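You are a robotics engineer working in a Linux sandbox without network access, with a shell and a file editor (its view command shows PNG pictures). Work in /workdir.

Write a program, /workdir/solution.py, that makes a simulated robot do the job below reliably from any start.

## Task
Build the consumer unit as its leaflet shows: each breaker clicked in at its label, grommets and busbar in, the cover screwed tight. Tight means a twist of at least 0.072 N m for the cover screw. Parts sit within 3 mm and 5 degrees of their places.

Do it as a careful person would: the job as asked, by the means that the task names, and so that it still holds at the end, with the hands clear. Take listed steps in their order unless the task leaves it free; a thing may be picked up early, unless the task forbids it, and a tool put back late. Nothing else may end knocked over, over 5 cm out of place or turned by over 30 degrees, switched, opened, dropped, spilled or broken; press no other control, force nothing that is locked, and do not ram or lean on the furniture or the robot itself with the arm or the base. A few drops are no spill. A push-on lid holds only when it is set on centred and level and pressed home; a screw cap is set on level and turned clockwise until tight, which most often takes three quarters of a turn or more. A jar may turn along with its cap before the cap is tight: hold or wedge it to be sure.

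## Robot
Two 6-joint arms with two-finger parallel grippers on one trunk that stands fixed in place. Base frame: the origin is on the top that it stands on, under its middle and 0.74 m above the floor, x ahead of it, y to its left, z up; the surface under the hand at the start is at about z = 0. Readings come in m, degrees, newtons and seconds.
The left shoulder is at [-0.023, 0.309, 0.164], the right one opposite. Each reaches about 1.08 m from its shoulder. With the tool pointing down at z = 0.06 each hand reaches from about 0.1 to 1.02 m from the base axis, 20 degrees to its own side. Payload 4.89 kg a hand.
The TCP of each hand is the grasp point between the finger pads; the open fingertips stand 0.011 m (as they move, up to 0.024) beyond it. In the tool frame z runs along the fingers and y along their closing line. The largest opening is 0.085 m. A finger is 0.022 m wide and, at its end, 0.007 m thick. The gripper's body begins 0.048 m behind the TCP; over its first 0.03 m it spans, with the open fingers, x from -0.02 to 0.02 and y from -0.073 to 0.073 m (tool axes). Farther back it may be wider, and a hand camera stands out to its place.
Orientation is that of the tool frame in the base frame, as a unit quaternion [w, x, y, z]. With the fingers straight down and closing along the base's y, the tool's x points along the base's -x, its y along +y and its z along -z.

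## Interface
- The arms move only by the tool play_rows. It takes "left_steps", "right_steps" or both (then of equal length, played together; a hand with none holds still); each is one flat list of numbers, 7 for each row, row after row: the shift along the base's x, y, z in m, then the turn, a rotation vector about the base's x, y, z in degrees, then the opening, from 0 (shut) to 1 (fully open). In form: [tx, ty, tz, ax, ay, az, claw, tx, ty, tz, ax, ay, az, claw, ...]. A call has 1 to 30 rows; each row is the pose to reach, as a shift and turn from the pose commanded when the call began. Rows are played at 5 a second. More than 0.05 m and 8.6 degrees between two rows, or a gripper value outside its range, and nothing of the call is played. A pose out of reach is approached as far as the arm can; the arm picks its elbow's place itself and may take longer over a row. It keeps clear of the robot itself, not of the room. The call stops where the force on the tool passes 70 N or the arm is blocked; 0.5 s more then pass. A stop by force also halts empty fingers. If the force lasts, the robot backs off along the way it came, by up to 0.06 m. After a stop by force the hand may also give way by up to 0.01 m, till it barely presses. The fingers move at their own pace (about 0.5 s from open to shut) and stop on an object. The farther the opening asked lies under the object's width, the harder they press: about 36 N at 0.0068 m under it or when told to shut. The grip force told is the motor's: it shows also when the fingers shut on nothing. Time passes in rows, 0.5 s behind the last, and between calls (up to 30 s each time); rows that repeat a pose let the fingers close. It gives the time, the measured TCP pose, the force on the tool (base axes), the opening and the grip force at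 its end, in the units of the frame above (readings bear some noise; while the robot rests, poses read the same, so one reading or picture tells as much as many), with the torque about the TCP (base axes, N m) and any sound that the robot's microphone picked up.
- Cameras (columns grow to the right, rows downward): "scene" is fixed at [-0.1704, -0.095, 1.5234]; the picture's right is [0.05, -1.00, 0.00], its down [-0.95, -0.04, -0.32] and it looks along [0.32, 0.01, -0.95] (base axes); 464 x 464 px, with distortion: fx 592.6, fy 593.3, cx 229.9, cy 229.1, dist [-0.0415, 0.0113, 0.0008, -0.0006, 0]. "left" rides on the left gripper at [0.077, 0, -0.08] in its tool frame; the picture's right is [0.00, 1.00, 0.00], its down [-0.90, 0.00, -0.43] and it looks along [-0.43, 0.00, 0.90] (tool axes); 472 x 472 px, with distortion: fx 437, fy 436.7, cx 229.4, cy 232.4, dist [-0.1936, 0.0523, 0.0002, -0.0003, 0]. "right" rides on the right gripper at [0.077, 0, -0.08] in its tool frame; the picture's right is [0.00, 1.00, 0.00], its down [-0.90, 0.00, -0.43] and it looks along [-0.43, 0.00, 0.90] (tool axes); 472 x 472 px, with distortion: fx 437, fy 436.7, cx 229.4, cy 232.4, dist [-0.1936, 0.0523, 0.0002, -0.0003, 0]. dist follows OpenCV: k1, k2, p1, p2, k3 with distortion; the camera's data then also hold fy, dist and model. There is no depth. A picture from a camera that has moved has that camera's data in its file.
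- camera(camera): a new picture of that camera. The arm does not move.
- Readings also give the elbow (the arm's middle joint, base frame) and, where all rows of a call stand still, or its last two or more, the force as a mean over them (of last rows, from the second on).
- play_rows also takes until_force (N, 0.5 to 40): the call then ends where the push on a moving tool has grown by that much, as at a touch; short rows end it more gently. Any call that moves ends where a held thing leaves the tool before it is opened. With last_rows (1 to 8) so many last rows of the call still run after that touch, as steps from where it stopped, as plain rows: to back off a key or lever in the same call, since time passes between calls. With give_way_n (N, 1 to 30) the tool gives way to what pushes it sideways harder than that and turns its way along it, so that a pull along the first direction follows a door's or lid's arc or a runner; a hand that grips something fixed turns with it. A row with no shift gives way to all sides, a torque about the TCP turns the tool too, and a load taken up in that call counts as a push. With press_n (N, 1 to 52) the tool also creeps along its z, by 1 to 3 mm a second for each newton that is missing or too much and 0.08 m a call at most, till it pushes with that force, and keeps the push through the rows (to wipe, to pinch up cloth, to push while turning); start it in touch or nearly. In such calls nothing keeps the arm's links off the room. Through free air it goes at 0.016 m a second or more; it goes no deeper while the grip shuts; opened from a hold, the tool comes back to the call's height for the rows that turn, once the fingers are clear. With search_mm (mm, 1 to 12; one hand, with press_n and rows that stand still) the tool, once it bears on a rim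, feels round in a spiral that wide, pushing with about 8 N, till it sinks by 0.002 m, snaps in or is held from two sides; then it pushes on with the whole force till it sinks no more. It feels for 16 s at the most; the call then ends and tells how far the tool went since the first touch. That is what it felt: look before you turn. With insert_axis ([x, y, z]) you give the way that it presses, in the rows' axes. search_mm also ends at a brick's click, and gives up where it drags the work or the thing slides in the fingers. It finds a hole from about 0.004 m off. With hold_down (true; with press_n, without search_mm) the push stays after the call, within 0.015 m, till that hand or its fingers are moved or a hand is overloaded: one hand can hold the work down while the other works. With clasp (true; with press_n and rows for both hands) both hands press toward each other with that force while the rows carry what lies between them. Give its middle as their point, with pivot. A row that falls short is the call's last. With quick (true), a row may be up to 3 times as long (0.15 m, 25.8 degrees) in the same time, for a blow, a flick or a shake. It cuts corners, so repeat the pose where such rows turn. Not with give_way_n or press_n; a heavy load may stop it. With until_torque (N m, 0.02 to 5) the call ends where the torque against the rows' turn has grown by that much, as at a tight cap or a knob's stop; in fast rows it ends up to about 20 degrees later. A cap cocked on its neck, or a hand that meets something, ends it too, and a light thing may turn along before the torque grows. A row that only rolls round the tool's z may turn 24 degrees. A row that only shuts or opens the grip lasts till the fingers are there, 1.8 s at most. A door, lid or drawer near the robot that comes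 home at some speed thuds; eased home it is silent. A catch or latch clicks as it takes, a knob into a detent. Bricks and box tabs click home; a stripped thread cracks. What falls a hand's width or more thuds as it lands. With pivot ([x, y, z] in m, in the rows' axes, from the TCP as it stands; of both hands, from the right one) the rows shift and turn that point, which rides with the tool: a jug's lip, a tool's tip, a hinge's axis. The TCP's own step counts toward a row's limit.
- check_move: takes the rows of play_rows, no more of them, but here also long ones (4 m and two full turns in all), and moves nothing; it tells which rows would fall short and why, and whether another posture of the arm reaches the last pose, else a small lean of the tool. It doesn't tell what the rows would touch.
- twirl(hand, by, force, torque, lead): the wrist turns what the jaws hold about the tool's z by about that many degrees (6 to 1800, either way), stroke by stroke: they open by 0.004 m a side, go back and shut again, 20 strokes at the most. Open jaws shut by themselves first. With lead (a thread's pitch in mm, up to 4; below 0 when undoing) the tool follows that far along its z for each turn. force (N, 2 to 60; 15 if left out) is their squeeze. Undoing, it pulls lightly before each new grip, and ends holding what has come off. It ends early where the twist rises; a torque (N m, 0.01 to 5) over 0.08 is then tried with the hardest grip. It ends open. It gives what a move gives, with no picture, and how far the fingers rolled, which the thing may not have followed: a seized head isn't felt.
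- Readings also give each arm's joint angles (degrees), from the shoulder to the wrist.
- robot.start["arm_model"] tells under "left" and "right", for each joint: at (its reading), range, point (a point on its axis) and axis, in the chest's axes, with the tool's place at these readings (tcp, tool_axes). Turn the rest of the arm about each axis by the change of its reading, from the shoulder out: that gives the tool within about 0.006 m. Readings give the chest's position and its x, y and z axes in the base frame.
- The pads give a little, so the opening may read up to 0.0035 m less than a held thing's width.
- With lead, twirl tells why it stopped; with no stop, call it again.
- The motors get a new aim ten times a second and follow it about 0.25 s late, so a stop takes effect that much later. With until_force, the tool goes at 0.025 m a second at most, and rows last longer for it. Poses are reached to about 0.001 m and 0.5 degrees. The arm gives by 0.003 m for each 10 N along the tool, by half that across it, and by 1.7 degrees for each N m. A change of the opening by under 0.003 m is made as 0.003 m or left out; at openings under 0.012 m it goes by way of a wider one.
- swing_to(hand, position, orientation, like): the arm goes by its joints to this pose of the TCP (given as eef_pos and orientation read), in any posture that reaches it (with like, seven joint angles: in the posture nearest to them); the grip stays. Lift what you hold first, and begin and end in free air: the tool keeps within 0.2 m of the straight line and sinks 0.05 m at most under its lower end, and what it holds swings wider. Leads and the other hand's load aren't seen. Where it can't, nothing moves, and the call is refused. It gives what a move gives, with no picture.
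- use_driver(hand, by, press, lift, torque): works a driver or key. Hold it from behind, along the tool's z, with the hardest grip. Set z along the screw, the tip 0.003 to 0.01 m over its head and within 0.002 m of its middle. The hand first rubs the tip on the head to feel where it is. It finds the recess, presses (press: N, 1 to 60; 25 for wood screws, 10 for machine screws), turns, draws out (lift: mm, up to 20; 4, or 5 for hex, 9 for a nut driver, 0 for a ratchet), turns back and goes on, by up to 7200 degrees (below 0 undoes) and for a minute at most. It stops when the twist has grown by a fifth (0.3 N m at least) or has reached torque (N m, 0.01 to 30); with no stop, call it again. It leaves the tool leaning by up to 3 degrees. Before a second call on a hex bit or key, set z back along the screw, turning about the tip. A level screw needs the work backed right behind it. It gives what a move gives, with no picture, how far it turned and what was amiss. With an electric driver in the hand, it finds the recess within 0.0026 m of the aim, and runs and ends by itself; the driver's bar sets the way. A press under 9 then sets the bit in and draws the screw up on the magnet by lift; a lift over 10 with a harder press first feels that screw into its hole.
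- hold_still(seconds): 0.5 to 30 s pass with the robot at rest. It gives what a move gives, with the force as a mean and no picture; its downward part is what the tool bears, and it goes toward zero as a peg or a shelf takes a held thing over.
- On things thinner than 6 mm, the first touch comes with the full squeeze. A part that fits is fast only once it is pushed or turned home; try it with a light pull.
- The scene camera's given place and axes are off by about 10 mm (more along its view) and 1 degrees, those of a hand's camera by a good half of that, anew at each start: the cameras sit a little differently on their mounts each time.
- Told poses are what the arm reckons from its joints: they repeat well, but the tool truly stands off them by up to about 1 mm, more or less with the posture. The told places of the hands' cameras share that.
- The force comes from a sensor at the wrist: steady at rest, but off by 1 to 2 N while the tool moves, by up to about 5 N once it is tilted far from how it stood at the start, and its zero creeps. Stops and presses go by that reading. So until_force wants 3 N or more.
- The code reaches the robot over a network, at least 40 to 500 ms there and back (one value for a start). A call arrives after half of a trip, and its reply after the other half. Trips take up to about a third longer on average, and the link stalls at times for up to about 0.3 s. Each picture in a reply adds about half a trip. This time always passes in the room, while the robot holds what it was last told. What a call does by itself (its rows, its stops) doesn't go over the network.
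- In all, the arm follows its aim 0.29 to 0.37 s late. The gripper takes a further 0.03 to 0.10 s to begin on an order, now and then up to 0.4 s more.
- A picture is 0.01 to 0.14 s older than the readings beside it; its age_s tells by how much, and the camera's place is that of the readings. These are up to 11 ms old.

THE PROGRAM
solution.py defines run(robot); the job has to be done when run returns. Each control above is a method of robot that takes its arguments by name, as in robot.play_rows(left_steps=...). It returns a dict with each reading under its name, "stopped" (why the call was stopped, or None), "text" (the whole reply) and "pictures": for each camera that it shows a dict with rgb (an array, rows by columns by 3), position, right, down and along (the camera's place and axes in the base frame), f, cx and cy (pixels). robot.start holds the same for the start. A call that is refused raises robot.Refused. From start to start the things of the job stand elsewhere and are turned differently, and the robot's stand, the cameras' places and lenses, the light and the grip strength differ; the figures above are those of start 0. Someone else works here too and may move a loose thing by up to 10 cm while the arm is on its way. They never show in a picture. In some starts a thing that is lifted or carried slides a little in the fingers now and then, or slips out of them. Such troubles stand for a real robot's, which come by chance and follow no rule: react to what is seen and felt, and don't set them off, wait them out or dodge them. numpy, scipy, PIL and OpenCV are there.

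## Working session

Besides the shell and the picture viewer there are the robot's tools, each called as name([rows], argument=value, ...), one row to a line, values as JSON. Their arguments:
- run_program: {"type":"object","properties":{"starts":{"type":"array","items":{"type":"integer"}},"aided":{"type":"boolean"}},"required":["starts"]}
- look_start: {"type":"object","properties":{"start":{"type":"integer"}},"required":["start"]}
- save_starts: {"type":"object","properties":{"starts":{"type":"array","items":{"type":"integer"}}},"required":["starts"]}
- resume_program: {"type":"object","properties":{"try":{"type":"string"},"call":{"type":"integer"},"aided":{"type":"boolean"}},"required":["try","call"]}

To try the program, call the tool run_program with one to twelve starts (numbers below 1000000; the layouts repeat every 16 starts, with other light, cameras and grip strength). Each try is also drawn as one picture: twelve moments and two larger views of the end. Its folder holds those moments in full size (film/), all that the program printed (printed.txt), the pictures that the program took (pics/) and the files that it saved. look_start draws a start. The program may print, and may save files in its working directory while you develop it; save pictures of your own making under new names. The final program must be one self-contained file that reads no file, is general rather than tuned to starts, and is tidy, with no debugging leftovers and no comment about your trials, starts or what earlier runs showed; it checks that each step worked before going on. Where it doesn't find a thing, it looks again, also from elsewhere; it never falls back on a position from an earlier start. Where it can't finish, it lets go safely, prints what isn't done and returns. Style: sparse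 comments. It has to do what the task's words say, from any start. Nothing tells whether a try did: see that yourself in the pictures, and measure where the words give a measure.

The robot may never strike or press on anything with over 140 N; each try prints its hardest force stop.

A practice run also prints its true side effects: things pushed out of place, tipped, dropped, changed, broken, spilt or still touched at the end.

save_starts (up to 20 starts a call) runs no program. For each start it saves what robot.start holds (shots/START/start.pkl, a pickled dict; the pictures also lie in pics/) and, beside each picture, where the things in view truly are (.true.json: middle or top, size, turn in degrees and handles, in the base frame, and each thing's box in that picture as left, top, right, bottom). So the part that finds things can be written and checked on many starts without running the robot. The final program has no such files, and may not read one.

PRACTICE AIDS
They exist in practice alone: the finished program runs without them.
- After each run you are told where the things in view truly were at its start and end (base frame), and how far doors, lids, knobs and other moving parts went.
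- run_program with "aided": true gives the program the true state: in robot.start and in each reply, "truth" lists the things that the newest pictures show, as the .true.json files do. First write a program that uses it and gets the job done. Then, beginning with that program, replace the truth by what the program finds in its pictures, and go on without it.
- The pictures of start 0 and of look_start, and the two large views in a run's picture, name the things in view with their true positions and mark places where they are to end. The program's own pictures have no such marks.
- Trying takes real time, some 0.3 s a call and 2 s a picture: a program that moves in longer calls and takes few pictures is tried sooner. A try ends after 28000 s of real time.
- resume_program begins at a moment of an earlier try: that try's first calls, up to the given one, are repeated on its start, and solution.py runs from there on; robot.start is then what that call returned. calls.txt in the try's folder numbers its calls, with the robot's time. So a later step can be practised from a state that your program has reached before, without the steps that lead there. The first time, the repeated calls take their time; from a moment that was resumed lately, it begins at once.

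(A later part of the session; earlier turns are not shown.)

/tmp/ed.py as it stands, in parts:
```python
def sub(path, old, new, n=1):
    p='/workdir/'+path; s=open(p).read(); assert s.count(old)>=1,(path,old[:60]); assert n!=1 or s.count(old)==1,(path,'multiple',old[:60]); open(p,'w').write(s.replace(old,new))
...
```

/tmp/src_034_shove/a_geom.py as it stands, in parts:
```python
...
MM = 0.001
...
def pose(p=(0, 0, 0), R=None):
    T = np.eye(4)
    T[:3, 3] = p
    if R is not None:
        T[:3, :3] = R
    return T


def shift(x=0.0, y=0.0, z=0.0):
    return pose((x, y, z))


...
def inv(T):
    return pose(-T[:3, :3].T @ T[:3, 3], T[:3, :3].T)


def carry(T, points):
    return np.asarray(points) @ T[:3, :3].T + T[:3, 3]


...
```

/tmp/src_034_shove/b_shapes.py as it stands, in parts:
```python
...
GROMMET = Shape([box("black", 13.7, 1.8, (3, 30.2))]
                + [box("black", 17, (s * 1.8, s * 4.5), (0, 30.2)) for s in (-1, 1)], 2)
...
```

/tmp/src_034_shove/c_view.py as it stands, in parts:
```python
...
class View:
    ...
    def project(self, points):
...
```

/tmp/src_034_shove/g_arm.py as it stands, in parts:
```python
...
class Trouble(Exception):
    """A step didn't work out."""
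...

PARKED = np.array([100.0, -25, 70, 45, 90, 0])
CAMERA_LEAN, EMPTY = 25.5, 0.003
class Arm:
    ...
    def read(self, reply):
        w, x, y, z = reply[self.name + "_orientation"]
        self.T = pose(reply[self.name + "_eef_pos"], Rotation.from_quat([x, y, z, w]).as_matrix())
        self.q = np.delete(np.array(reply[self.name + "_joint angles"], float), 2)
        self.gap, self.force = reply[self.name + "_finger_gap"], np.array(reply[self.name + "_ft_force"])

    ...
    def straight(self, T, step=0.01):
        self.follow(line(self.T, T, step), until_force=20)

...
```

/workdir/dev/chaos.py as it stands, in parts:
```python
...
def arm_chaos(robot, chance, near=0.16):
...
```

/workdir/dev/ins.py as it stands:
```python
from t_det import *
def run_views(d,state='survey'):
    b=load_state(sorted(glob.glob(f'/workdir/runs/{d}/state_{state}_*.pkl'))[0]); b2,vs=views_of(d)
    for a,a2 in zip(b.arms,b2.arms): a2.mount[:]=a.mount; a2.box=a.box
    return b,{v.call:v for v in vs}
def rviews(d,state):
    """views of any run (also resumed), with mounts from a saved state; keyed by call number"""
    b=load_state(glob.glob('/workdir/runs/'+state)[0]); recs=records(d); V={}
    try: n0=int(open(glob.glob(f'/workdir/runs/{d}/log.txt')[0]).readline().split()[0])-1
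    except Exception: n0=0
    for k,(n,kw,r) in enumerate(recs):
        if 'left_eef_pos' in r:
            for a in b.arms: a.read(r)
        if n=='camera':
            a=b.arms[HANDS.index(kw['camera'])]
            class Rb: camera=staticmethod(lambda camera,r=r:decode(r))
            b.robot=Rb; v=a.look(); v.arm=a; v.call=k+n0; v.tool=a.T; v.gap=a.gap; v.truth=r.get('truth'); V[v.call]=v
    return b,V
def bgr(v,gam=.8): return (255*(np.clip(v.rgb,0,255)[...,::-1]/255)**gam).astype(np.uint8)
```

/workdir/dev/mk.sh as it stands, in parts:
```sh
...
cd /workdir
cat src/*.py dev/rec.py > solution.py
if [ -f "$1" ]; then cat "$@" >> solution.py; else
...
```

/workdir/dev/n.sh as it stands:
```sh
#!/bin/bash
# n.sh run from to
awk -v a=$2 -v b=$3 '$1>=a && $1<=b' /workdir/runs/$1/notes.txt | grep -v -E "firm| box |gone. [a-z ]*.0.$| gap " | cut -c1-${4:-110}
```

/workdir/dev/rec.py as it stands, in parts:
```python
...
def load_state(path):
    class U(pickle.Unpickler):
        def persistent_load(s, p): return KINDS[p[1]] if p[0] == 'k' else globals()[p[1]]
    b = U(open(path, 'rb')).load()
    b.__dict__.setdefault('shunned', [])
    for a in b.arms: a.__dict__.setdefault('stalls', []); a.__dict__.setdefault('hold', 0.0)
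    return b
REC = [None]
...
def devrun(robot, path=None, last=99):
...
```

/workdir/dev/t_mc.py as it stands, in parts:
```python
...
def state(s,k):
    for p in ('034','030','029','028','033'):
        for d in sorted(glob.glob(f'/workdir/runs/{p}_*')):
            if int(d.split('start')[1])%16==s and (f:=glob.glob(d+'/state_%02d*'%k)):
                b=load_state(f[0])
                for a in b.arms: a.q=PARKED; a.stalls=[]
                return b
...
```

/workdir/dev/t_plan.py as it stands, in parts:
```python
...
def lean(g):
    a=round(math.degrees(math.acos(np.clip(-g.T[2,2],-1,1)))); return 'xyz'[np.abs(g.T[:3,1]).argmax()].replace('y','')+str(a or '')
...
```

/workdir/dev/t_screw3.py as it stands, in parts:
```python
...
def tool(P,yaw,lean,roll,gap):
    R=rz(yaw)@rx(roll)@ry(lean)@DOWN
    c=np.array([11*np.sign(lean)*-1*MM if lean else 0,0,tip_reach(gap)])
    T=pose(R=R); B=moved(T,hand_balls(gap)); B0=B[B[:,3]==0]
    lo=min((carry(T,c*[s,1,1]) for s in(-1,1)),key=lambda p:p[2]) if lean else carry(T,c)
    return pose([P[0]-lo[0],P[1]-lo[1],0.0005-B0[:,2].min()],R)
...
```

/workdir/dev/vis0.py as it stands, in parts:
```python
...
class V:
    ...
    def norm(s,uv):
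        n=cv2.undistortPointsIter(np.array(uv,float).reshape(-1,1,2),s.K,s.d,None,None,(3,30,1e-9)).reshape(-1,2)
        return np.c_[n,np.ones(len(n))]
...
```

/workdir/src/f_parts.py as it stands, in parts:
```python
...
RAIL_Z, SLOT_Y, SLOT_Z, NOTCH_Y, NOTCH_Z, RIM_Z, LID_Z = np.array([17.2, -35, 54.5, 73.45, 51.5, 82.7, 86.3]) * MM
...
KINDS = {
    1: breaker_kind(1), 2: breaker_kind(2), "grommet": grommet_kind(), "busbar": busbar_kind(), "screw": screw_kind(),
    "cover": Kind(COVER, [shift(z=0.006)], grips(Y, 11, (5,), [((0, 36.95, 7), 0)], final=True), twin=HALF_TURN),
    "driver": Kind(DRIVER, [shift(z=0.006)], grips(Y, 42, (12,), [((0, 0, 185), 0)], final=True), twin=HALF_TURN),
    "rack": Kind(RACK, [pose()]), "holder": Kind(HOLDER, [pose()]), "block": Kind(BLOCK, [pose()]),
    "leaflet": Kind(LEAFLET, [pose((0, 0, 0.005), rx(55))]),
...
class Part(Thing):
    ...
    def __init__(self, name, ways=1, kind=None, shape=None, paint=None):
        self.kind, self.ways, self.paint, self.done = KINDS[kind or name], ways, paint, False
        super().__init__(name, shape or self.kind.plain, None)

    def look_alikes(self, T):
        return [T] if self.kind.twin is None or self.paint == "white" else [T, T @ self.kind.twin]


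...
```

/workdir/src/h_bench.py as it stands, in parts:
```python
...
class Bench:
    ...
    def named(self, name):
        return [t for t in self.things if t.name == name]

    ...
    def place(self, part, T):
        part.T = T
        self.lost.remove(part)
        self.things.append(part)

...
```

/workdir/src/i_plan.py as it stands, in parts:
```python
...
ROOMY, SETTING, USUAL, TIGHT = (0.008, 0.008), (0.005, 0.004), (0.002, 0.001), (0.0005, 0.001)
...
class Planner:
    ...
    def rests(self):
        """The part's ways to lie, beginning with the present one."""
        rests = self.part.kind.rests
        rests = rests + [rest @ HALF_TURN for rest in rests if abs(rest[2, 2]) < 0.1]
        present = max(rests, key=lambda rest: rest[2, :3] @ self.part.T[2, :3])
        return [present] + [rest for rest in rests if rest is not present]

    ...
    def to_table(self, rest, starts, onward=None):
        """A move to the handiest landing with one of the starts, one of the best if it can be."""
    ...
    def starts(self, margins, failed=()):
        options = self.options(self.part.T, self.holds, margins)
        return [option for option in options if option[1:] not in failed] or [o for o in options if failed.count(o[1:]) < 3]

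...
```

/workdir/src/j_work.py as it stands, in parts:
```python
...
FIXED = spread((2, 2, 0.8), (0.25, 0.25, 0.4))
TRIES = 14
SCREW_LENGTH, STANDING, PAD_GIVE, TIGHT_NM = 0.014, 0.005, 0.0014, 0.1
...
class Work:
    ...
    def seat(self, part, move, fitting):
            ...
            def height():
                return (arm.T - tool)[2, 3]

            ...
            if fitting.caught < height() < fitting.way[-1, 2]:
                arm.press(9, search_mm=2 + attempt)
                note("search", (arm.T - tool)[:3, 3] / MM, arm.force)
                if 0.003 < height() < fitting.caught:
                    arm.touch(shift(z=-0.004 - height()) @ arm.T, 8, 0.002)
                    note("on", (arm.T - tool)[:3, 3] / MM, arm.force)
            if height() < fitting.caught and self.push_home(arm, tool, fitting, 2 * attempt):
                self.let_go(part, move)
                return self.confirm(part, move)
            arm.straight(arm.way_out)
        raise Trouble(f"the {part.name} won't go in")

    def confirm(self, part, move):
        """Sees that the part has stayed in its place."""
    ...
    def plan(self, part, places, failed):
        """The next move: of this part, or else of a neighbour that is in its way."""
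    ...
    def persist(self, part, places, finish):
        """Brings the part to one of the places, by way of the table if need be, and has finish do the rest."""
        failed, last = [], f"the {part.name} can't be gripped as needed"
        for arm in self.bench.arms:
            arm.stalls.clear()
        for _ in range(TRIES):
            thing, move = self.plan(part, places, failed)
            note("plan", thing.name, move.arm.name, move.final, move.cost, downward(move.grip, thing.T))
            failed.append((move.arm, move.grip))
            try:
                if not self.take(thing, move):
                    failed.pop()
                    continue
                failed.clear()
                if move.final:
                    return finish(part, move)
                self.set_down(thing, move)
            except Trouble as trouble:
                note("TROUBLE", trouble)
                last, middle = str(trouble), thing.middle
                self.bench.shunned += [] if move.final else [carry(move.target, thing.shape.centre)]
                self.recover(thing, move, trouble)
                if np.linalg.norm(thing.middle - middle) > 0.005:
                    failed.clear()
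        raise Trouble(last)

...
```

```bash
cd /workdir && export OMP_NUM_THREADS=1; dev/n.sh 033_start48 50 92 | grep -v -E "free|best"| head -30; dev/n.sh 033_start48 200 226 | grep -v locate; cd dev; cat > t_g9.py <<'E'
from ins import *
np.set_printoptions(suppress=True,precision=1,linewidth=170)
b,V=rviews('033_start48','033_start48/state_00*'); ims=[]
for c in (59,154,160,166,172,180,194,200):
    v=V[c]; t=min((t for t in v.truth if 'grommet' in t['name']),key=lambda t:np.linalg.norm(t['centre']-v.tool[:3,3]),default=None)
    print(c,v.arm.name,round(v.gap,4),t and (carry(inv(v.tool),t['centre'])/MM,t['tilt'],t['yaw']),v.tool[:3,0].round(2))
    uv=v.project(carry(v.tool,[0,0,.025])); s=2.0
    ims.append(cv2.warpAffine(bgr(v,.55),np.array([[s,0,190-uv[0]*s],[0,s,190-uv[1]*s]]),(380,380),flags=cv2.INTER_CUBIC))
cv2.imwrite('/workdir/v/a.png',np.vstack([np.hstack(ims[:4]),np.hstack(ims[4:])]))
E
python3 t_g9.py
```

```text
52 locate grommet 0.74 [0.24, -0.59, -0.03] 0.0701 
55 locate grommet 0.74 [0.25, 0.22, 0.05] 0.18 
55 down [-0.65, -0.56, -0.26] 0.35
59 in hand 0.67 [-1.88, -1.87, -0.05] [0.0, -4.5, 0.2]
61 touch [-0.1, -0.4, 16.0] [1.1, -0.8, -1.7]
63 press [0.5, 0.3, 9.7] [3.1, -0.6, 0.3] 
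64 TROUBLE stopped in row 3 (left hand): the force on the tool changed by as much as was asked; the c
67 in hand 0.73 [1.05, 1.32, -0.02] [-0.14, 1.41, 0.1]
69 set [0.34, -0.44, 0.8]
71 plan grommet left True 0.24 1.0
73 locate grommet 0.72 [-0.89, -0.65, -0.05] 0.0855 
76 locate grommet 0.64 [0.1, -0.24, -0.05] 0.16 
76 down [0.01, -0.33, -0.16] 0.55
80 in hand 0.7 [-1.23, -0.99, -0.11] [-0.01, -0.69, 0.28]
82 touch [0.29, -0.22, 0.48] [0.5, -0.3, 0.5]
84 press [0.49, -0.22, 0.38] [1.8, -0.5, 5.3] 
87 seated 0.76 103.8 [0.48, 0.19, -0.52] 0.94
87 == 2 grommet 2 215 242
87 plan grommet left True 1.82 1.0
89 locate grommet 0.78 [-0.22, -0.49, -0.06] 0.19 
92 locate grommet 0.72 [0.08, -0.04, -0.12] 0.13 
92 down [-0.15, -0.02, -0.11] 0.53
200 in hand 0.68 [-0.55, 0.35, -0.05] [-0.62, -0.2, -0.05]
202 touch [0.3, -0.0, 3.6] [0.6, 0.3, 0.8]
204 press [0.7, -0.1, 3.4] [-1.3, 2.2, 6.0] 
206 in hand 0.67 [0.04, 0.0, 0.08] [-0.16, -0.3, -0.1]
208 touch [0.8, -1.0, 31.6] [0.5, -0.3, 0.8]
210 search [-0.6, 0.7, 3.6] [1.0, -0.2, 0.4]
211 on [-0.6, 0.6, 3.6] [0.8, -0.2, 0.7]
213 press [-0.3, 0.5, 3.4] [0.8, 1.9, 9.2] 
215 in hand 0.66 [-0.09, 0.23, 0.01] [-0.09, -0.04, -0.04]
217 touch [0.7, 0.1, 31.6] [0.6, -0.3, 0.5]
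219 search [0.2, 0.6, 3.6] [0.6, 0.1, 0.9]
220 on [0.3, 0.5, 3.6] [0.7, -0.1, 1.1]
222 press [0.4, 0.4, 3.4] [1.4, 0.9, 7.4] 
223 TROUBLE the grommet won't go in
226 in hand 0.66 [1.4, 0.43, -0.24] [-0.06, 2.09, 0.17]
59 left 0.0088 (array([-0.6,  0.8, 23.1]), 0, -90.0) [ 0.  1. -0.]
154 left 0.0088 (array([-0.1,  0.4, 27. ]), 180, 90.0) [-0.  1.  0.]
160 left 0.0088 (array([ 0.3,  0.7, 26. ]), 176, 90.0) [0. 1. 0.]
166 left 0.0088 (array([ 0.3,  0.7, 24.6]), 167, 90.0) [-0.  1.  0.]
172 left 0.0088 (array([ 1.3,  0.6, 22.2]), 158, 90.0) [-0.  1.  0.]
180 left 0.0088 (array([ 0.4, -0.3, 22.1]), 156, -180.0) [-1. -0. -0.]
194 left 0.0088 (array([ 4.7,  0.7, 23.8]), 179, 90.0) [0. 1. 0.]
200 left 0.0088 (array([ 4.9,  0.2, 23.5]), 179, 90.0) [0. 1. 0.]
```

View /workdir/v/a.png

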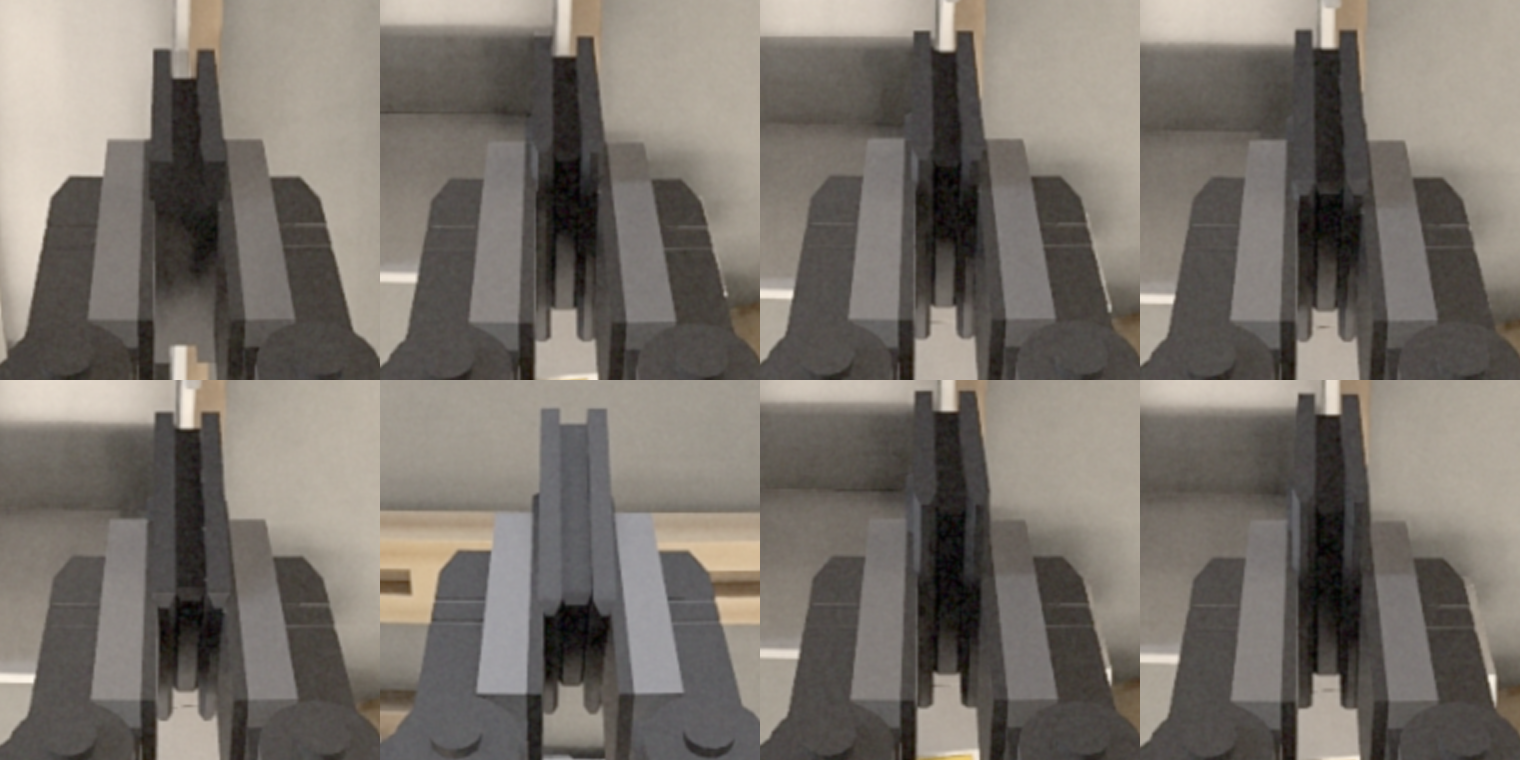

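```bash
cd /workdir && export OMP_NUM_THREADS=1 OPENBLAS_NUM_THREADS=1; python3 - <<'E'
exec(open('/tmp/ed.py').read())
sub('src/g_arm.py','''PARKED = np''','''class Proud(Trouble):
    """A grommet stands as high in its notch as it would upside down."""


PARKED = np''')
sub('src/f_parts.py','''        self.kind, self.ways, self.paint, self.done = KINDS[kind or name], ways, paint, False
''','''        self.kind, self.ways, self.paint = KINDS[kind or name], ways, paint
        self.done = self.felt = False
''')
sub('src/f_parts.py','''        return [T] if self.kind.twin is None or self.paint == "white" else''','''        return [T] if self.kind.twin is None or self.paint == "white" or self.felt else''')
sub('src/h_bench.py','''        part.T = T
        self.lost.remove(part)''','''        part.T, part.felt = T, False
        self.lost.remove(part)''')
sub('src/j_work.py','''                return self.confirm(part, move)
            arm.straight(arm.way_out)
''','''                return self.confirm(part, move)
            if part.shape is GROMMET and 0.0025 < height() < 0.0045:
                raise Proud("the grommet won't go all the way in")
            arm.straight(arm.way_out)
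''')
sub('src/j_work.py','''failed, last = [], f"the''','''failed, proud, last = [], 0, f"the''')
sub('src/j_work.py','''                    failed.clear()
        raise Trouble(last)''','''                    failed.clear()
                proud += isinstance(trouble, Proud)
                if proud == 2:
                    part.T, part.felt, proud = part.T @ part.kind.twin, True, 0
        raise Trouble(last)''')
sub('src/j_work.py','TRIES = 14','TRIES = 20')
sub('dev/rec.py','''    b.__dict__.setdefault('shunned', [])
''','''    b.__dict__.setdefault('shunned', [])
    for t in b.things: t.__dict__.setdefault('felt', False)
''')
E
cd dev; cat > t_g10.py <<'E'
from t_mc import *
from t_plan import lean
for s in (0,5,14):
    b=state(s,0); p=b.named('grommet')[0]; W=Work(b)
    p.T=Planner(b,p).to_table(p.kind.rests[0],Planner(b,p).starts(USUAL)).target; T0=p.T
    for name,T in (('inv',T0@p.kind.twin),('lying',pose(T0[:3,3])@p.kind.rests[1]),('end',pose(T0[:3,3])@p.kind.rests[2])):
        p.T=T; w=name; t=time.time()
        for k in range(6):
            try: th,m=W.plan(p,[shift(0,NOTCH_Y,NOTCH_Z)],[])
            except Trouble: w+=' NONE'; break
            w+=f' {m.arm.name[0]}{lean(m.grip)}{m.target[2,:3].round(0).astype(int).tolist()}'
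            if m.final: break
            th.T=m.target
        print(s,w,round(time.time()-t),flush=True)
E
python3 t_g10.py; cd ..; cat > /tmp/c1.py <<'E'
SALT = 2
def run(robot):
    arm_chaos(robot, {'grommet': .4, 'breaker': .25, 'busbar': .6, 'cover': .3, 'screw': .5}); devrun(robot)
E
dev/mk.sh dev/chaos.py /tmp/c1.py
```

```text
0 inv l135[-1, 0, 0] l45[0, 0, 1] l[0, 0, 1] 12
0 lying lx90[0, 1, 0] lx45[0, 0, 1] l[0, 0, 1] 12
0 end l45[0, 0, 1] l[0, 0, 1] 3
5 inv l135[1, 0, 0] r45[0, 0, 1] r[0, 0, 1] 13
5 lying lx45[0, 0, 1] r[0, 0, 1] 3
5 end l45[0, 0, 1] r[0, 0, 1] 4
14 inv r135[-1, 0, 0] r45[0, 0, 1] r[0, 0, 1] 17
14 lying lx45[0, 0, 1] r[0, 0, 1] 5
14 end r45[0, 0, 1] r[0, 0, 1] 5
```

run_program(starts=[65,66,67,68,69,70,71,72], aided=true)

```text
start 65: the program ran to its end; ended at 1836 s after 808 calls; force stops 0; side effects: none; picture: runs/036_start65/film.png
truly, at the start (base frame, m): comb busbar middle [0.121, -0.15, 0.014], turned -179.0 degrees; cable grommet middle [0.179, 0.254, 0.015], turned 123.0 degrees; cable grommet middle [0.244, 0.178, 0.015], turned -133.0 degrees; cable grommet middle [0.115, 0.008, 0.015], turned -24.0 degrees; consumer unit cover middle [0.375, 0.305, 0.013], turned -81.0 degrees; earth leakage breaker middle [0.133, -0.244, 0.018], turned -26.0 degrees; oven breaker middle [0.25, -0.308, 0.041], turned -95.0 degrees; hob breaker middle [0.348, -0.188, 0.041], turned -95.0 degrees; socket breaker middle [0.386, -0.424, 0.041], turned -72.0 degrees; fan breaker middle [0.251, -0.236, 0.041], turned -92.0 degrees; lighting breaker middle [0.38, -0.294, 0.041], turned -63.0 degrees; electric cross screwdriver middle [0.482, -0.302, 0.159], turned -85.0 degrees; electric cross screwdriver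 shaft middle [0.483, -0.301, 0.055], turned to 0.0 degrees (shut 0.0, open 360.0); consumer unit leaflet middle [0.584, 0.132, 0.133], turned -91.0 degrees; tool block middle [0.483, -0.301, 0.035], turned -85.0 degrees
truly, at the end (base frame, m): consumer unit cover middle [0.356, -0.015, 0.09], turned -90.0 degrees; main switch middle [0.355, 0.057, 0.058], turned -90.0 degrees; earth leakage breaker middle [0.355, 0.021, 0.058], turned -90.0 degrees; oven breaker middle [0.355, -0.006, 0.058], turned -90.0 degrees; hob breaker middle [0.355, -0.024, 0.058], turned -90.0 degrees; socket breaker middle [0.355, -0.042, 0.058], turned -90.0 degrees; fan breaker middle [0.355, -0.06, 0.058], turned -90.0 degrees; lighting breaker middle [0.355, -0.078, 0.058], turned -90.0 degrees; blanking piece middle [0.355, -0.096, 0.053], turned -90.0 degrees
truly, parts that move: electric cross screwdriver shaft turns from 0 (shut) to 360 (open) degrees: 0 at the start, 0 to 0 on the way, 0 at the end; way bar (green end pushed in: it drives in; red: o slides from -5 (shut) to 5 (open) mm: 5 at the start, 5 to 5 on the way, 5 at the end
FAILED screw 2 can't find the screw

start 66: the program ran to its end; ended at 524 s after 204 calls; force stops 0; side effects: none; picture: runs/036_start66/film.png
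truly, at the start (base frame, m): comb busbar middle [0.132, 0.036, 0.014], turned 50.0 degrees; cable grommet middle [0.149, 0.242, 0.015], turned -23.0 degrees; cable grommet middle [0.21, 0.16, 0.023], turned -90.0 degrees; cable grommet middle [0.21, 0.1, 0.023], turned -90.0 degrees; consumer unit cover middle [0.361, 0.274, 0.013], turned -97.0 degrees; main switch middle [0.02, -0.166, 0.018], turned 127.0 degrees; earth leakage breaker middle [0.189, -0.136, 0.018], turned 76.0 degrees; oven breaker middle [0.223, -0.306, 0.041], turned -87.0 degrees; hob breaker middle [0.383, -0.212, 0.041], turned -89.0 degrees; socket breaker middle [0.376, -0.358, 0.041], turned -86.0 degrees; fan breaker middle [0.261, -0.24, 0.041], turned -82.0 degrees; lighting breaker middle [0.381, -0.29, 0.041], turned -66.0 degrees; blanking piece middle [0.146, -0.256, 0.036], turned -80.0 degrees; cover screw middle [0.158, 0.182, 0.003], turned -68.0 degrees; electric cross screwdriver middle [0.504, -0.285, 0.159], turned -108.0 degrees; way bar (green end pushed in: it drives in; red: o middle [0.5, -0.283, 0.108], slid to 0.005 (shut -0.005, open 0.005)
truly, at the end (base frame, m): comb busbar middle [0.132, 0.036, 0.014], turned 50.0 degrees; cable grommet middle [0.388, -0.091, 0.023], turned -179.0 degrees; cable grommet middle [0.429, -0.015, 0.067], turned -90.0 degrees; cable grommet middle [0.429, 0.045, 0.067], turned -90.0 degrees; consumer unit cover middle [0.361, 0.274, 0.013], turned -97.0 degrees; main switch middle [0.02, -0.166, 0.018], turned 127.0 degrees; earth leakage breaker middle [0.189, -0.136, 0.018], turned 76.0 degrees; oven breaker middle [0.223, -0.306, 0.041], turned -87.0 degrees; hob breaker middle [0.383, -0.212, 0.041], turned -89.0 degrees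; socket breaker middle [0.376, -0.358, 0.041], turned -86.0 degrees; fan breaker middle [0.261, -0.24, 0.041], turned -82.0 degrees; lighting breaker middle [0.381, -0.29, 0.041], turned -66.0 degrees; blanking piece middle [0.146, -0.256, 0.036], turned -80.0 degrees; cover screw middle [0.152, 0.346, 0.004], turned -137.0 degrees; cover screw middle [0.158, 0.182, 0.003], turned -68.0 degrees
truly, parts that move: way bar (green end pushed in: it drives in; red: o slides from -5 (shut) to 5 (open) mm: 5 at the start, 5 to 5 on the way, 5 at the end
FAILED grommet 3 can't find the grommet

start 67: the program ran to its end; ended at 485 s after 171 calls; force stops 0; side effects: none; picture: runs/036_start67/film.png
truly, at the start (base frame, m): comb busbar middle [0.106, 0.051, 0.014], turned 134.0 degrees; cable grommet middle [0.102, 0.137, 0.015], turned -57.0 degrees; cable grommet middle [0.246, 0.083, 0.015], turned 167.0 degrees; consumer unit cover middle [0.362, 0.369, 0.013], turned -89.0 degrees; main switch middle [0.228, -0.436, 0.018], turned -102.0 degrees; earth leakage breaker middle [0.135, -0.06, 0.018], turned 73.0 degrees; oven breaker middle [0.2, -0.15, 0.041], turned -107.0 degrees; hob breaker middle [0.369, -0.144, 0.041], turned -95.0 degrees; socket breaker middle [0.413, -0.27, 0.041], turned -114.0 degrees; fan breaker middle [0.229, -0.235, 0.041], turned -69.0 degrees; lighting breaker middle [0.332, -0.192, 0.041], turned -98.0 degrees; blanking piece middle [0.347, -0.354, 0.036], turned -69.0 degrees; electric cross screwdriver middle [0.532, -0.261, 0.159], turned -65.0 degrees; way bar (green end pushed in: it drives in; red: o middle [0.528, -0.263, 0.108], slid to 0.005 (shut -0.005, open 0.005); consumer unit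 leaflet middle [0.593, 0.099, 0.133], turned -95.0 degrees; electric cross screwdriver shaft middle [0.532, -0.26, 0.055], turned to 0.0 degrees (shut 0.0, open 360.0)
truly, at the end (base frame, m): comb busbar middle [0.106, 0.051, 0.014], turned 134.0 degrees; cable grommet middle [0.429, 0.095, 0.067], turned 90.0 degrees; cable grommet middle [0.428, 0.035, 0.088], turned -90.0 degrees; cable grommet middle [0.246, 0.083, 0.015], turned 167.0 degrees; consumer unit cover middle [0.362, 0.369, 0.013], turned -89.0 degrees; main switch middle [0.228, -0.436, 0.018], turned -102.0 degrees; earth leakage breaker middle [0.135, -0.06, 0.018], turned 73.0 degrees; oven breaker middle [0.2, -0.15, 0.041], turned -107.0 degrees; hob breaker middle [0.369, -0.144, 0.041], turned -95.0 degrees; socket breaker middle [0.413, -0.27, 0.041], turned -114.0 degrees; fan breaker middle [0.229, -0.235, 0.041], turned -69.0 degrees; lighting breaker middle [0.332, -0.192, 0.041], turned -98.0 degrees; blanking piece middle [0.347, -0.354, 0.036], turned -69.0 degrees; cover screw middle [0.081, 0.198, 0.003], turned -128.0 degrees
truly, parts that move: way bar (green end pushed in: it drives in; red: o slides from -5 (shut) to 5 (open) mm: 5 at the start, 5 to 5 on the way, 5 at the end; electric cross screwdriver shaft turns from 0 (shut) to 360 (open) degrees: 0 at the start, 0 to 0 on the way, 0 at the end
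FAILED grommet 2 can't find the grommet

start 68: the program ran to its end; ended at 1872 s after 673 calls; force stops 0; side effects: none; picture: runs/036_start68/film.png
truly, at the start (base frame, m): comb busbar middle [0.161, -0.038, 0.014], turned -83.0 degrees; cable grommet middle [0.145, 0.254, 0.015], turned 129.0 degrees; cable grommet middle [0.098, 0.013, 0.015], turned -172.0 degrees; consumer unit cover middle [0.35, 0.3, 0.013], turned -106.0 degrees; main switch middle [0.347, -0.442, 0.018], turned -132.0 degrees; earth leakage breaker middle [0.092, -0.128, 0.018], turned 18.0 degrees; hob breaker middle [0.44, -0.195, 0.041], turned -103.0 degrees; socket breaker middle [0.366, -0.362, 0.041], turned -111.0 degrees; fan breaker middle [0.219, -0.307, 0.041], turned -93.0 degrees; lighting breaker middle [0.336, -0.225, 0.041], turned -94.0 degrees; blanking piece middle [0.227, -0.392, 0.036], turned -123.0 degrees; electric cross screwdriver middle [0.502, -0.294, 0.159], turned -80.0 degrees; consumer unit leaflet middle [0.614, 0.016, 0.133], turned -92.0 degrees; electric cross screwdriver shaft middle [0.503, -0.293, 0.055], turned to 0.0 degrees (shut 0.0, open 360.0); tool block middle [0.503, -0.293, 0.035], turned -80.0 degrees
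truly, at the end (base frame, m): cable grommet middle [0.428, -0.075, 0.067], turned 90.0 degrees; cable grommet middle [0.429, -0.015, 0.067], turned 90.0 degrees; cable grommet middle [0.429, 0.045, 0.067], turned -90.0 degrees; consumer unit cover middle [0.355, -0.015, 0.09], turned -90.0 degrees; main switch middle [0.355, 0.057, 0.058], turned -90.0 degrees; earth leakage breaker middle [0.355, 0.021, 0.058], turned -90.0 degrees; oven breaker middle [0.355, -0.006, 0.058], turned -90.0 degrees; hob breaker middle [0.355, -0.024, 0.058], turned -90.0 degrees; socket breaker middle [0.355, -0.042, 0.058], turned -90.0 degrees; fan breaker middle [0.355, -0.06, 0.058], turned -90.0 degrees; lighting breaker middle [0.355, -0.078, 0.058], turned -90.0 degrees; blanking piece middle [0.355, -0.096, 0.053], turned -90.0 degrees; cover screw middle [0.355, -0.119, 0.081], turned 118.0 degrees; cover screw middle [0.355, 0.089, 0.081], turned -156.0 degrees
truly, parts that move: electric cross screwdriver shaft turns from 0 (shut) to 360 (open) degrees: 0 at the start, 0 to 0 on the way, 0 at the end; way bar (green end pushed in: it drives in; red: o slides from -5 (shut) to 5 (open) mm: 5 at the start, 5 to 5 on the way, 5 at the end

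start 69: the program ran to its end; ended at 2010 s after 754 calls; force stops 0; side effects: none; picture: runs/036_start69/film.png
truly, at the start (base frame, m): comb busbar middle [0.128, -0.077, 0.014], turned 109.0 degrees; cable grommet middle [0.129, 0.079, 0.015], turned 105.0 degrees; cable grommet middle [0.261, 0.14, 0.015], turned 22.0 degrees; cable grommet middle [0.178, 0.1, 0.015], turned -120.0 degrees; consumer unit cover middle [0.346, 0.303, 0.013], turned 106.0 degrees; main switch middle [0.446, -0.407, 0.018], turned 55.0 degrees; earth leakage breaker middle [0.159, -0.204, 0.018], turned -20.0 degrees; oven breaker middle [0.321, -0.326, 0.041], turned -88.0 degrees; hob breaker middle [0.285, -0.198, 0.041], turned -77.0 degrees; socket breaker middle [0.286, -0.407, 0.041], turned -103.0 degrees; fan breaker middle [0.256, -0.252, 0.041], turned -80.0 degrees; lighting breaker middle [0.415, -0.193, 0.041], turned -108.0 degrees; blanking piece middle [0.19, -0.322, 0.036], turned -114.0 degrees; electric cross screwdriver middle [0.522, -0.266, 0.159], turned -94.0 degrees; way bar (green end pushed in: it drives in; red: o middle [0.518, -0.266, 0.108], slid to 0.005 (shut -0.005, open 0.005); consumer unit leaflet middle [0.57, 0.082, 0.133], turned -88.0 degrees
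truly, at the end (base frame, m): cable grommet middle [0.429, 0.045, 0.067], turned 90.0 degrees; cable grommet middle [0.428, -0.075, 0.067], turned 90.0 degrees; cable grommet middle [0.429, -0.015, 0.067], turned -90.0 degrees; consumer unit cover middle [0.355, -0.014, 0.09], turned -90.0 degrees; main switch middle [0.355, 0.057, 0.058], turned -90.0 degrees; earth leakage breaker middle [0.355, 0.021, 0.058], turned -90.0 degrees; oven breaker middle [0.355, -0.006, 0.058], turned -90.0 degrees; hob breaker middle [0.355, -0.024, 0.058], turned -90.0 degrees; socket breaker middle [0.355, -0.042, 0.058], turned -90.0 degrees; fan breaker middle [0.355, -0.06, 0.058], turned -90.0 degrees; lighting breaker middle [0.355, -0.078, 0.058], turned -90.0 degrees; blanking piece middle [0.355, -0.096, 0.053], turned 90.0 degrees; cover screw middle [0.355, -0.119, 0.081], turned 167.0 degrees; cover screw middle [0.355, 0.089, 0.081], turned -29.0 degrees
truly, parts that move: way bar (green end pushed in: it drives in; red: o slides from -5 (shut) to 5 (open) mm: 5 at the start, 5 to 5 on the way, 5 at the end; electric cross screwdriver shaft turns from 0 (shut) to 360 (open) degrees: 0 at the start, 0 to 0 on the way, 0 at the end

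start 70: the program ran to its end; ended at 391 s after 139 calls; force stops 3, the hardest at 98 N; side effects: none; picture: runs/036_start70/film.png
truly, at the start (base frame, m): comb busbar middle [0.12, -0.012, 0.014], turned 89.0 degrees; cable grommet middle [0.142, 0.229, 0.015], turned 0.0 degrees; cable grommet middle [0.327, 0.149, 0.015], turned 155.0 degrees; cable grommet middle [0.174, 0.061, 0.015], turned -52.0 degrees; consumer unit cover middle [0.36, 0.301, 0.013], turned 86.0 degrees; main switch middle [0.508, -0.409, 0.018], turned -46.0 degrees; earth leakage breaker middle [0.117, -0.177, 0.018], turned 95.0 degrees; oven breaker middle [0.377, -0.308, 0.041], turned -97.0 degrees; hob breaker middle [0.366, -0.209, 0.041], turned -107.0 degrees; socket breaker middle [0.379, -0.36, 0.041], turned -96.0 degrees; fan breaker middle [0.175, -0.275, 0.041], turned -84.0 degrees; lighting breaker middle [0.259, -0.211, 0.041], turned -85.0 degrees; blanking piece middle [0.255, -0.369, 0.036], turned -103.0 degrees; cover screw middle [0.087, 0.272, 0.003], turned -74.0 degrees; electric cross screwdriver middle [0.531, -0.278, 0.159], turned -89.0 degrees; way bar (green end pushed in: it drives in; red: o middle [0.526, -0.278, 0.108], slid to 0.005 (shut -0.005, open 0.005)
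truly, at the end (base frame, m): comb busbar middle [0.12, -0.012, 0.014], turned 89.0 degrees; cable grommet middle [0.429, -0.075, 0.067], turned 89.0 degrees; cable grommet middle [0.327, 0.149, 0.015], turned 155.0 degrees; cable grommet middle [0.404, -0.109, 0.02], turned 93.0 degrees; consumer unit cover middle [0.36, 0.301, 0.013], turned 86.0 degrees; main switch middle [0.508, -0.409, 0.018], turned -46.0 degrees; earth leakage breaker middle [0.117, -0.177, 0.018], turned 95.0 degrees; oven breaker middle [0.377, -0.308, 0.041], turned -97.0 degrees; hob breaker middle [0.366, -0.209, 0.041], turned -107.0 degrees; socket breaker middle [0.379, -0.36, 0.041], turned -96.0 degrees; fan breaker middle [0.175, -0.275, 0.041], turned -84.0 degrees; lighting breaker middle [0.259, -0.211, 0.041], turned -85.0 degrees; blanking piece middle [0.255, -0.369, 0.036], turned -103.0 degrees; cover screw middle [0.164, 0.397, 0.003], turned 156.0 degrees; cover screw middle [0.087, 0.272, 0.003], turned -74.0 degrees
truly, parts that move: way bar (green end pushed in: it drives in; red: o slides from -5 (shut) to 5 (open) mm: 5 at the start, 5 to 5 on the way, 5 at the end
FAILED grommet 2 stopped in row 4 (right hand): the force on the tool passed its limit at 98 N (the readings are from after the stop); the commanded pose is now the measured one

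start 71: the program ran to its end; ended at 942 s after 407 calls; force stops 0; side effects: none; picture: runs/036_start71/film.png
truly, at the start (base frame, m): comb busbar middle [0.136, 0.058, 0.014], turned 91.0 degrees; cable grommet middle [0.105, 0.226, 0.015], turned -38.0 degrees; cable grommet middle [0.097, 0.134, 0.015], turned -11.0 degrees; cable grommet middle [0.174, 0.071, 0.015], turned 156.0 degrees; consumer unit cover middle [0.37, 0.322, 0.013], turned 15.0 degrees; main switch middle [0.443, -0.439, 0.018], turned 93.0 degrees; earth leakage breaker middle [0.192, -0.18, 0.018], turned -128.0 degrees; oven breaker middle [0.281, -0.316, 0.041], turned -68.0 degrees; hob breaker middle [0.351, -0.183, 0.041], turned -98.0 degrees; socket breaker middle [0.337, -0.416, 0.041], turned -97.0 degrees; fan breaker middle [0.176, -0.282, 0.041], turned -100.0 degrees; lighting breaker middle [0.348, -0.244, 0.041], turned -94.0 degrees; blanking piece middle [0.306, -0.369, 0.036], turned -91.0 degrees; electric cross screwdriver middle [0.482, -0.281, 0.159], turned -107.0 degrees; way bar (green end pushed in: it drives in; red: o middle [0.478, -0.28, 0.108], slid to 0.005 (shut -0.005, open 0.005); electric cross screwdriver shaft middle [0.483, -0.281, 0.055], turned to 0.0 degrees (shut 0.0, open 360.0)
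truly, at the end (base frame, m): comb busbar middle [0.136, 0.058, 0.014], turned 91.0 degrees; cable grommet middle [0.422, -0.054, 0.03], turned -90.0 degrees; cable grommet middle [0.429, 0.045, 0.067], turned -90.0 degrees; cable grommet middle [0.174, 0.071, 0.015], turned 156.0 degrees; consumer unit cover middle [0.37, 0.322, 0.013], turned 15.0 degrees; main switch middle [0.443, -0.439, 0.018], turned 93.0 degrees; earth leakage breaker middle [0.192, -0.18, 0.018], turned -128.0 degrees; oven breaker middle [0.281, -0.316, 0.041], turned -68.0 degrees; hob breaker middle [0.351, -0.183, 0.041], turned -98.0 degrees; socket breaker middle [0.337, -0.416, 0.041], turned -97.0 degrees; fan breaker middle [0.176, -0.282, 0.041], turned -100.0 degrees; lighting breaker middle [0.348, -0.244, 0.041], turned -94.0 degrees; blanking piece middle [0.306, -0.369, 0.036], turned -91.0 degrees; cover screw middle [0.078, 0.263, 0.003], turned -143.0 degrees
truly, parts that move: way bar (green end pushed in: it drives in; red: o slides from -5 (shut) to 5 (open) mm: 5 at the start, 5 to 5 on the way, 5 at the end; electric cross screwdriver shaft turns from 0 (shut) to 360 (open) degrees: 0 at the start, 0 to 0 on the way, 0 at the end
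FAILED grommet 2 stopped in row 2 (right hand): the force on the tool changed by as much as was asked; the commanded pose now lies on the row's line, as far along as the tool got

start 72: the program ran to its end; ended at 1114 s after 432 calls; force stops 0; side effects: none; picture: runs/036_start72/film.png
truly, at the start (base frame, m): comb busbar middle [0.142, 0.056, 0.005], turned -109.0 degrees; cable grommet middle [0.067, 0.109, 0.015], turned 120.0 degrees; cable grommet middle [0.139, 0.123, 0.015], turned -154.0 degrees; consumer unit cover middle [0.376, 0.305, 0.013], turned -92.0 degrees; main switch middle [0.214, -0.086, 0.018], turned -108.0 degrees; earth leakage breaker middle [0.208, -0.171, 0.018], turned 128.0 degrees; oven breaker middle [0.203, -0.263, 0.041], turned -91.0 degrees; hob breaker middle [0.411, -0.154, 0.041], turned -85.0 degrees; socket breaker middle [0.294, -0.364, 0.041], turned -66.0 degrees; fan breaker middle [0.233, -0.223, 0.041], turned -98.0 degrees; lighting breaker middle [0.389, -0.23, 0.041], turned -78.0 degrees; blanking piece middle [0.18, -0.316, 0.036], turned -85.0 degrees; cover screw middle [0.132, 0.289, 0.004], turned 148.0 degrees; cover screw middle [0.175, 0.241, 0.004], turned 69.0 degrees; consumer unit leaflet middle [0.603, 0.146, 0.133], turned -95.0 degrees; electric cross screwdriver middle [0.515, -0.219, 0.159], turned -91.0 degrees
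truly, at the end (base frame, m): comb busbar middle [0.306, 0.001, 0.025], turned 90.0 degrees; cable grommet middle [0.429, -0.025, 0.067], turned -90.0 degrees; cable grommet middle [0.428, 0.096, 0.067], turned 90.0 degrees; cable grommet middle [0.429, 0.035, 0.067], turned -90.0 degrees; consumer unit cover middle [0.376, 0.305, 0.013], turned -92.0 degrees; main switch middle [0.355, 0.107, 0.058], turned -90.0 degrees; earth leakage breaker middle [0.355, 0.071, 0.058], turned -90.0 degrees; oven breaker middle [0.355, 0.044, 0.058], turned -90.0 degrees; hob breaker middle [0.355, 0.026, 0.058], turned -90.0 degrees; socket breaker middle [0.355, 0.008, 0.058], turned -90.0 degrees; fan breaker middle [0.355, -0.01, 0.058], turned -90.0 degrees; lighting breaker middle [0.355, -0.028, 0.058], turned -90.0 degrees; blanking piece middle [0.355, -0.046, 0.053], turned 90.0 degrees; cover screw middle [0.132, 0.289, 0.004], turned 148.0 degrees; cover screw middle [0.175, 0.241, 0.004], turned 69.0 degrees
truly, parts that move: way bar (green end pushed in: it drives in; red: o slides from -5 (shut) to 5 (open) mm: 5 at the start, 5 to 5 on the way, 5 at the end; electric cross screwdriver shaft turns from 0 (shut) to 360 (open) degrees: 0 at the start, 0 to 0 on the way, 0 at the end
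FAILED busbar no hand can get at the busbar
```

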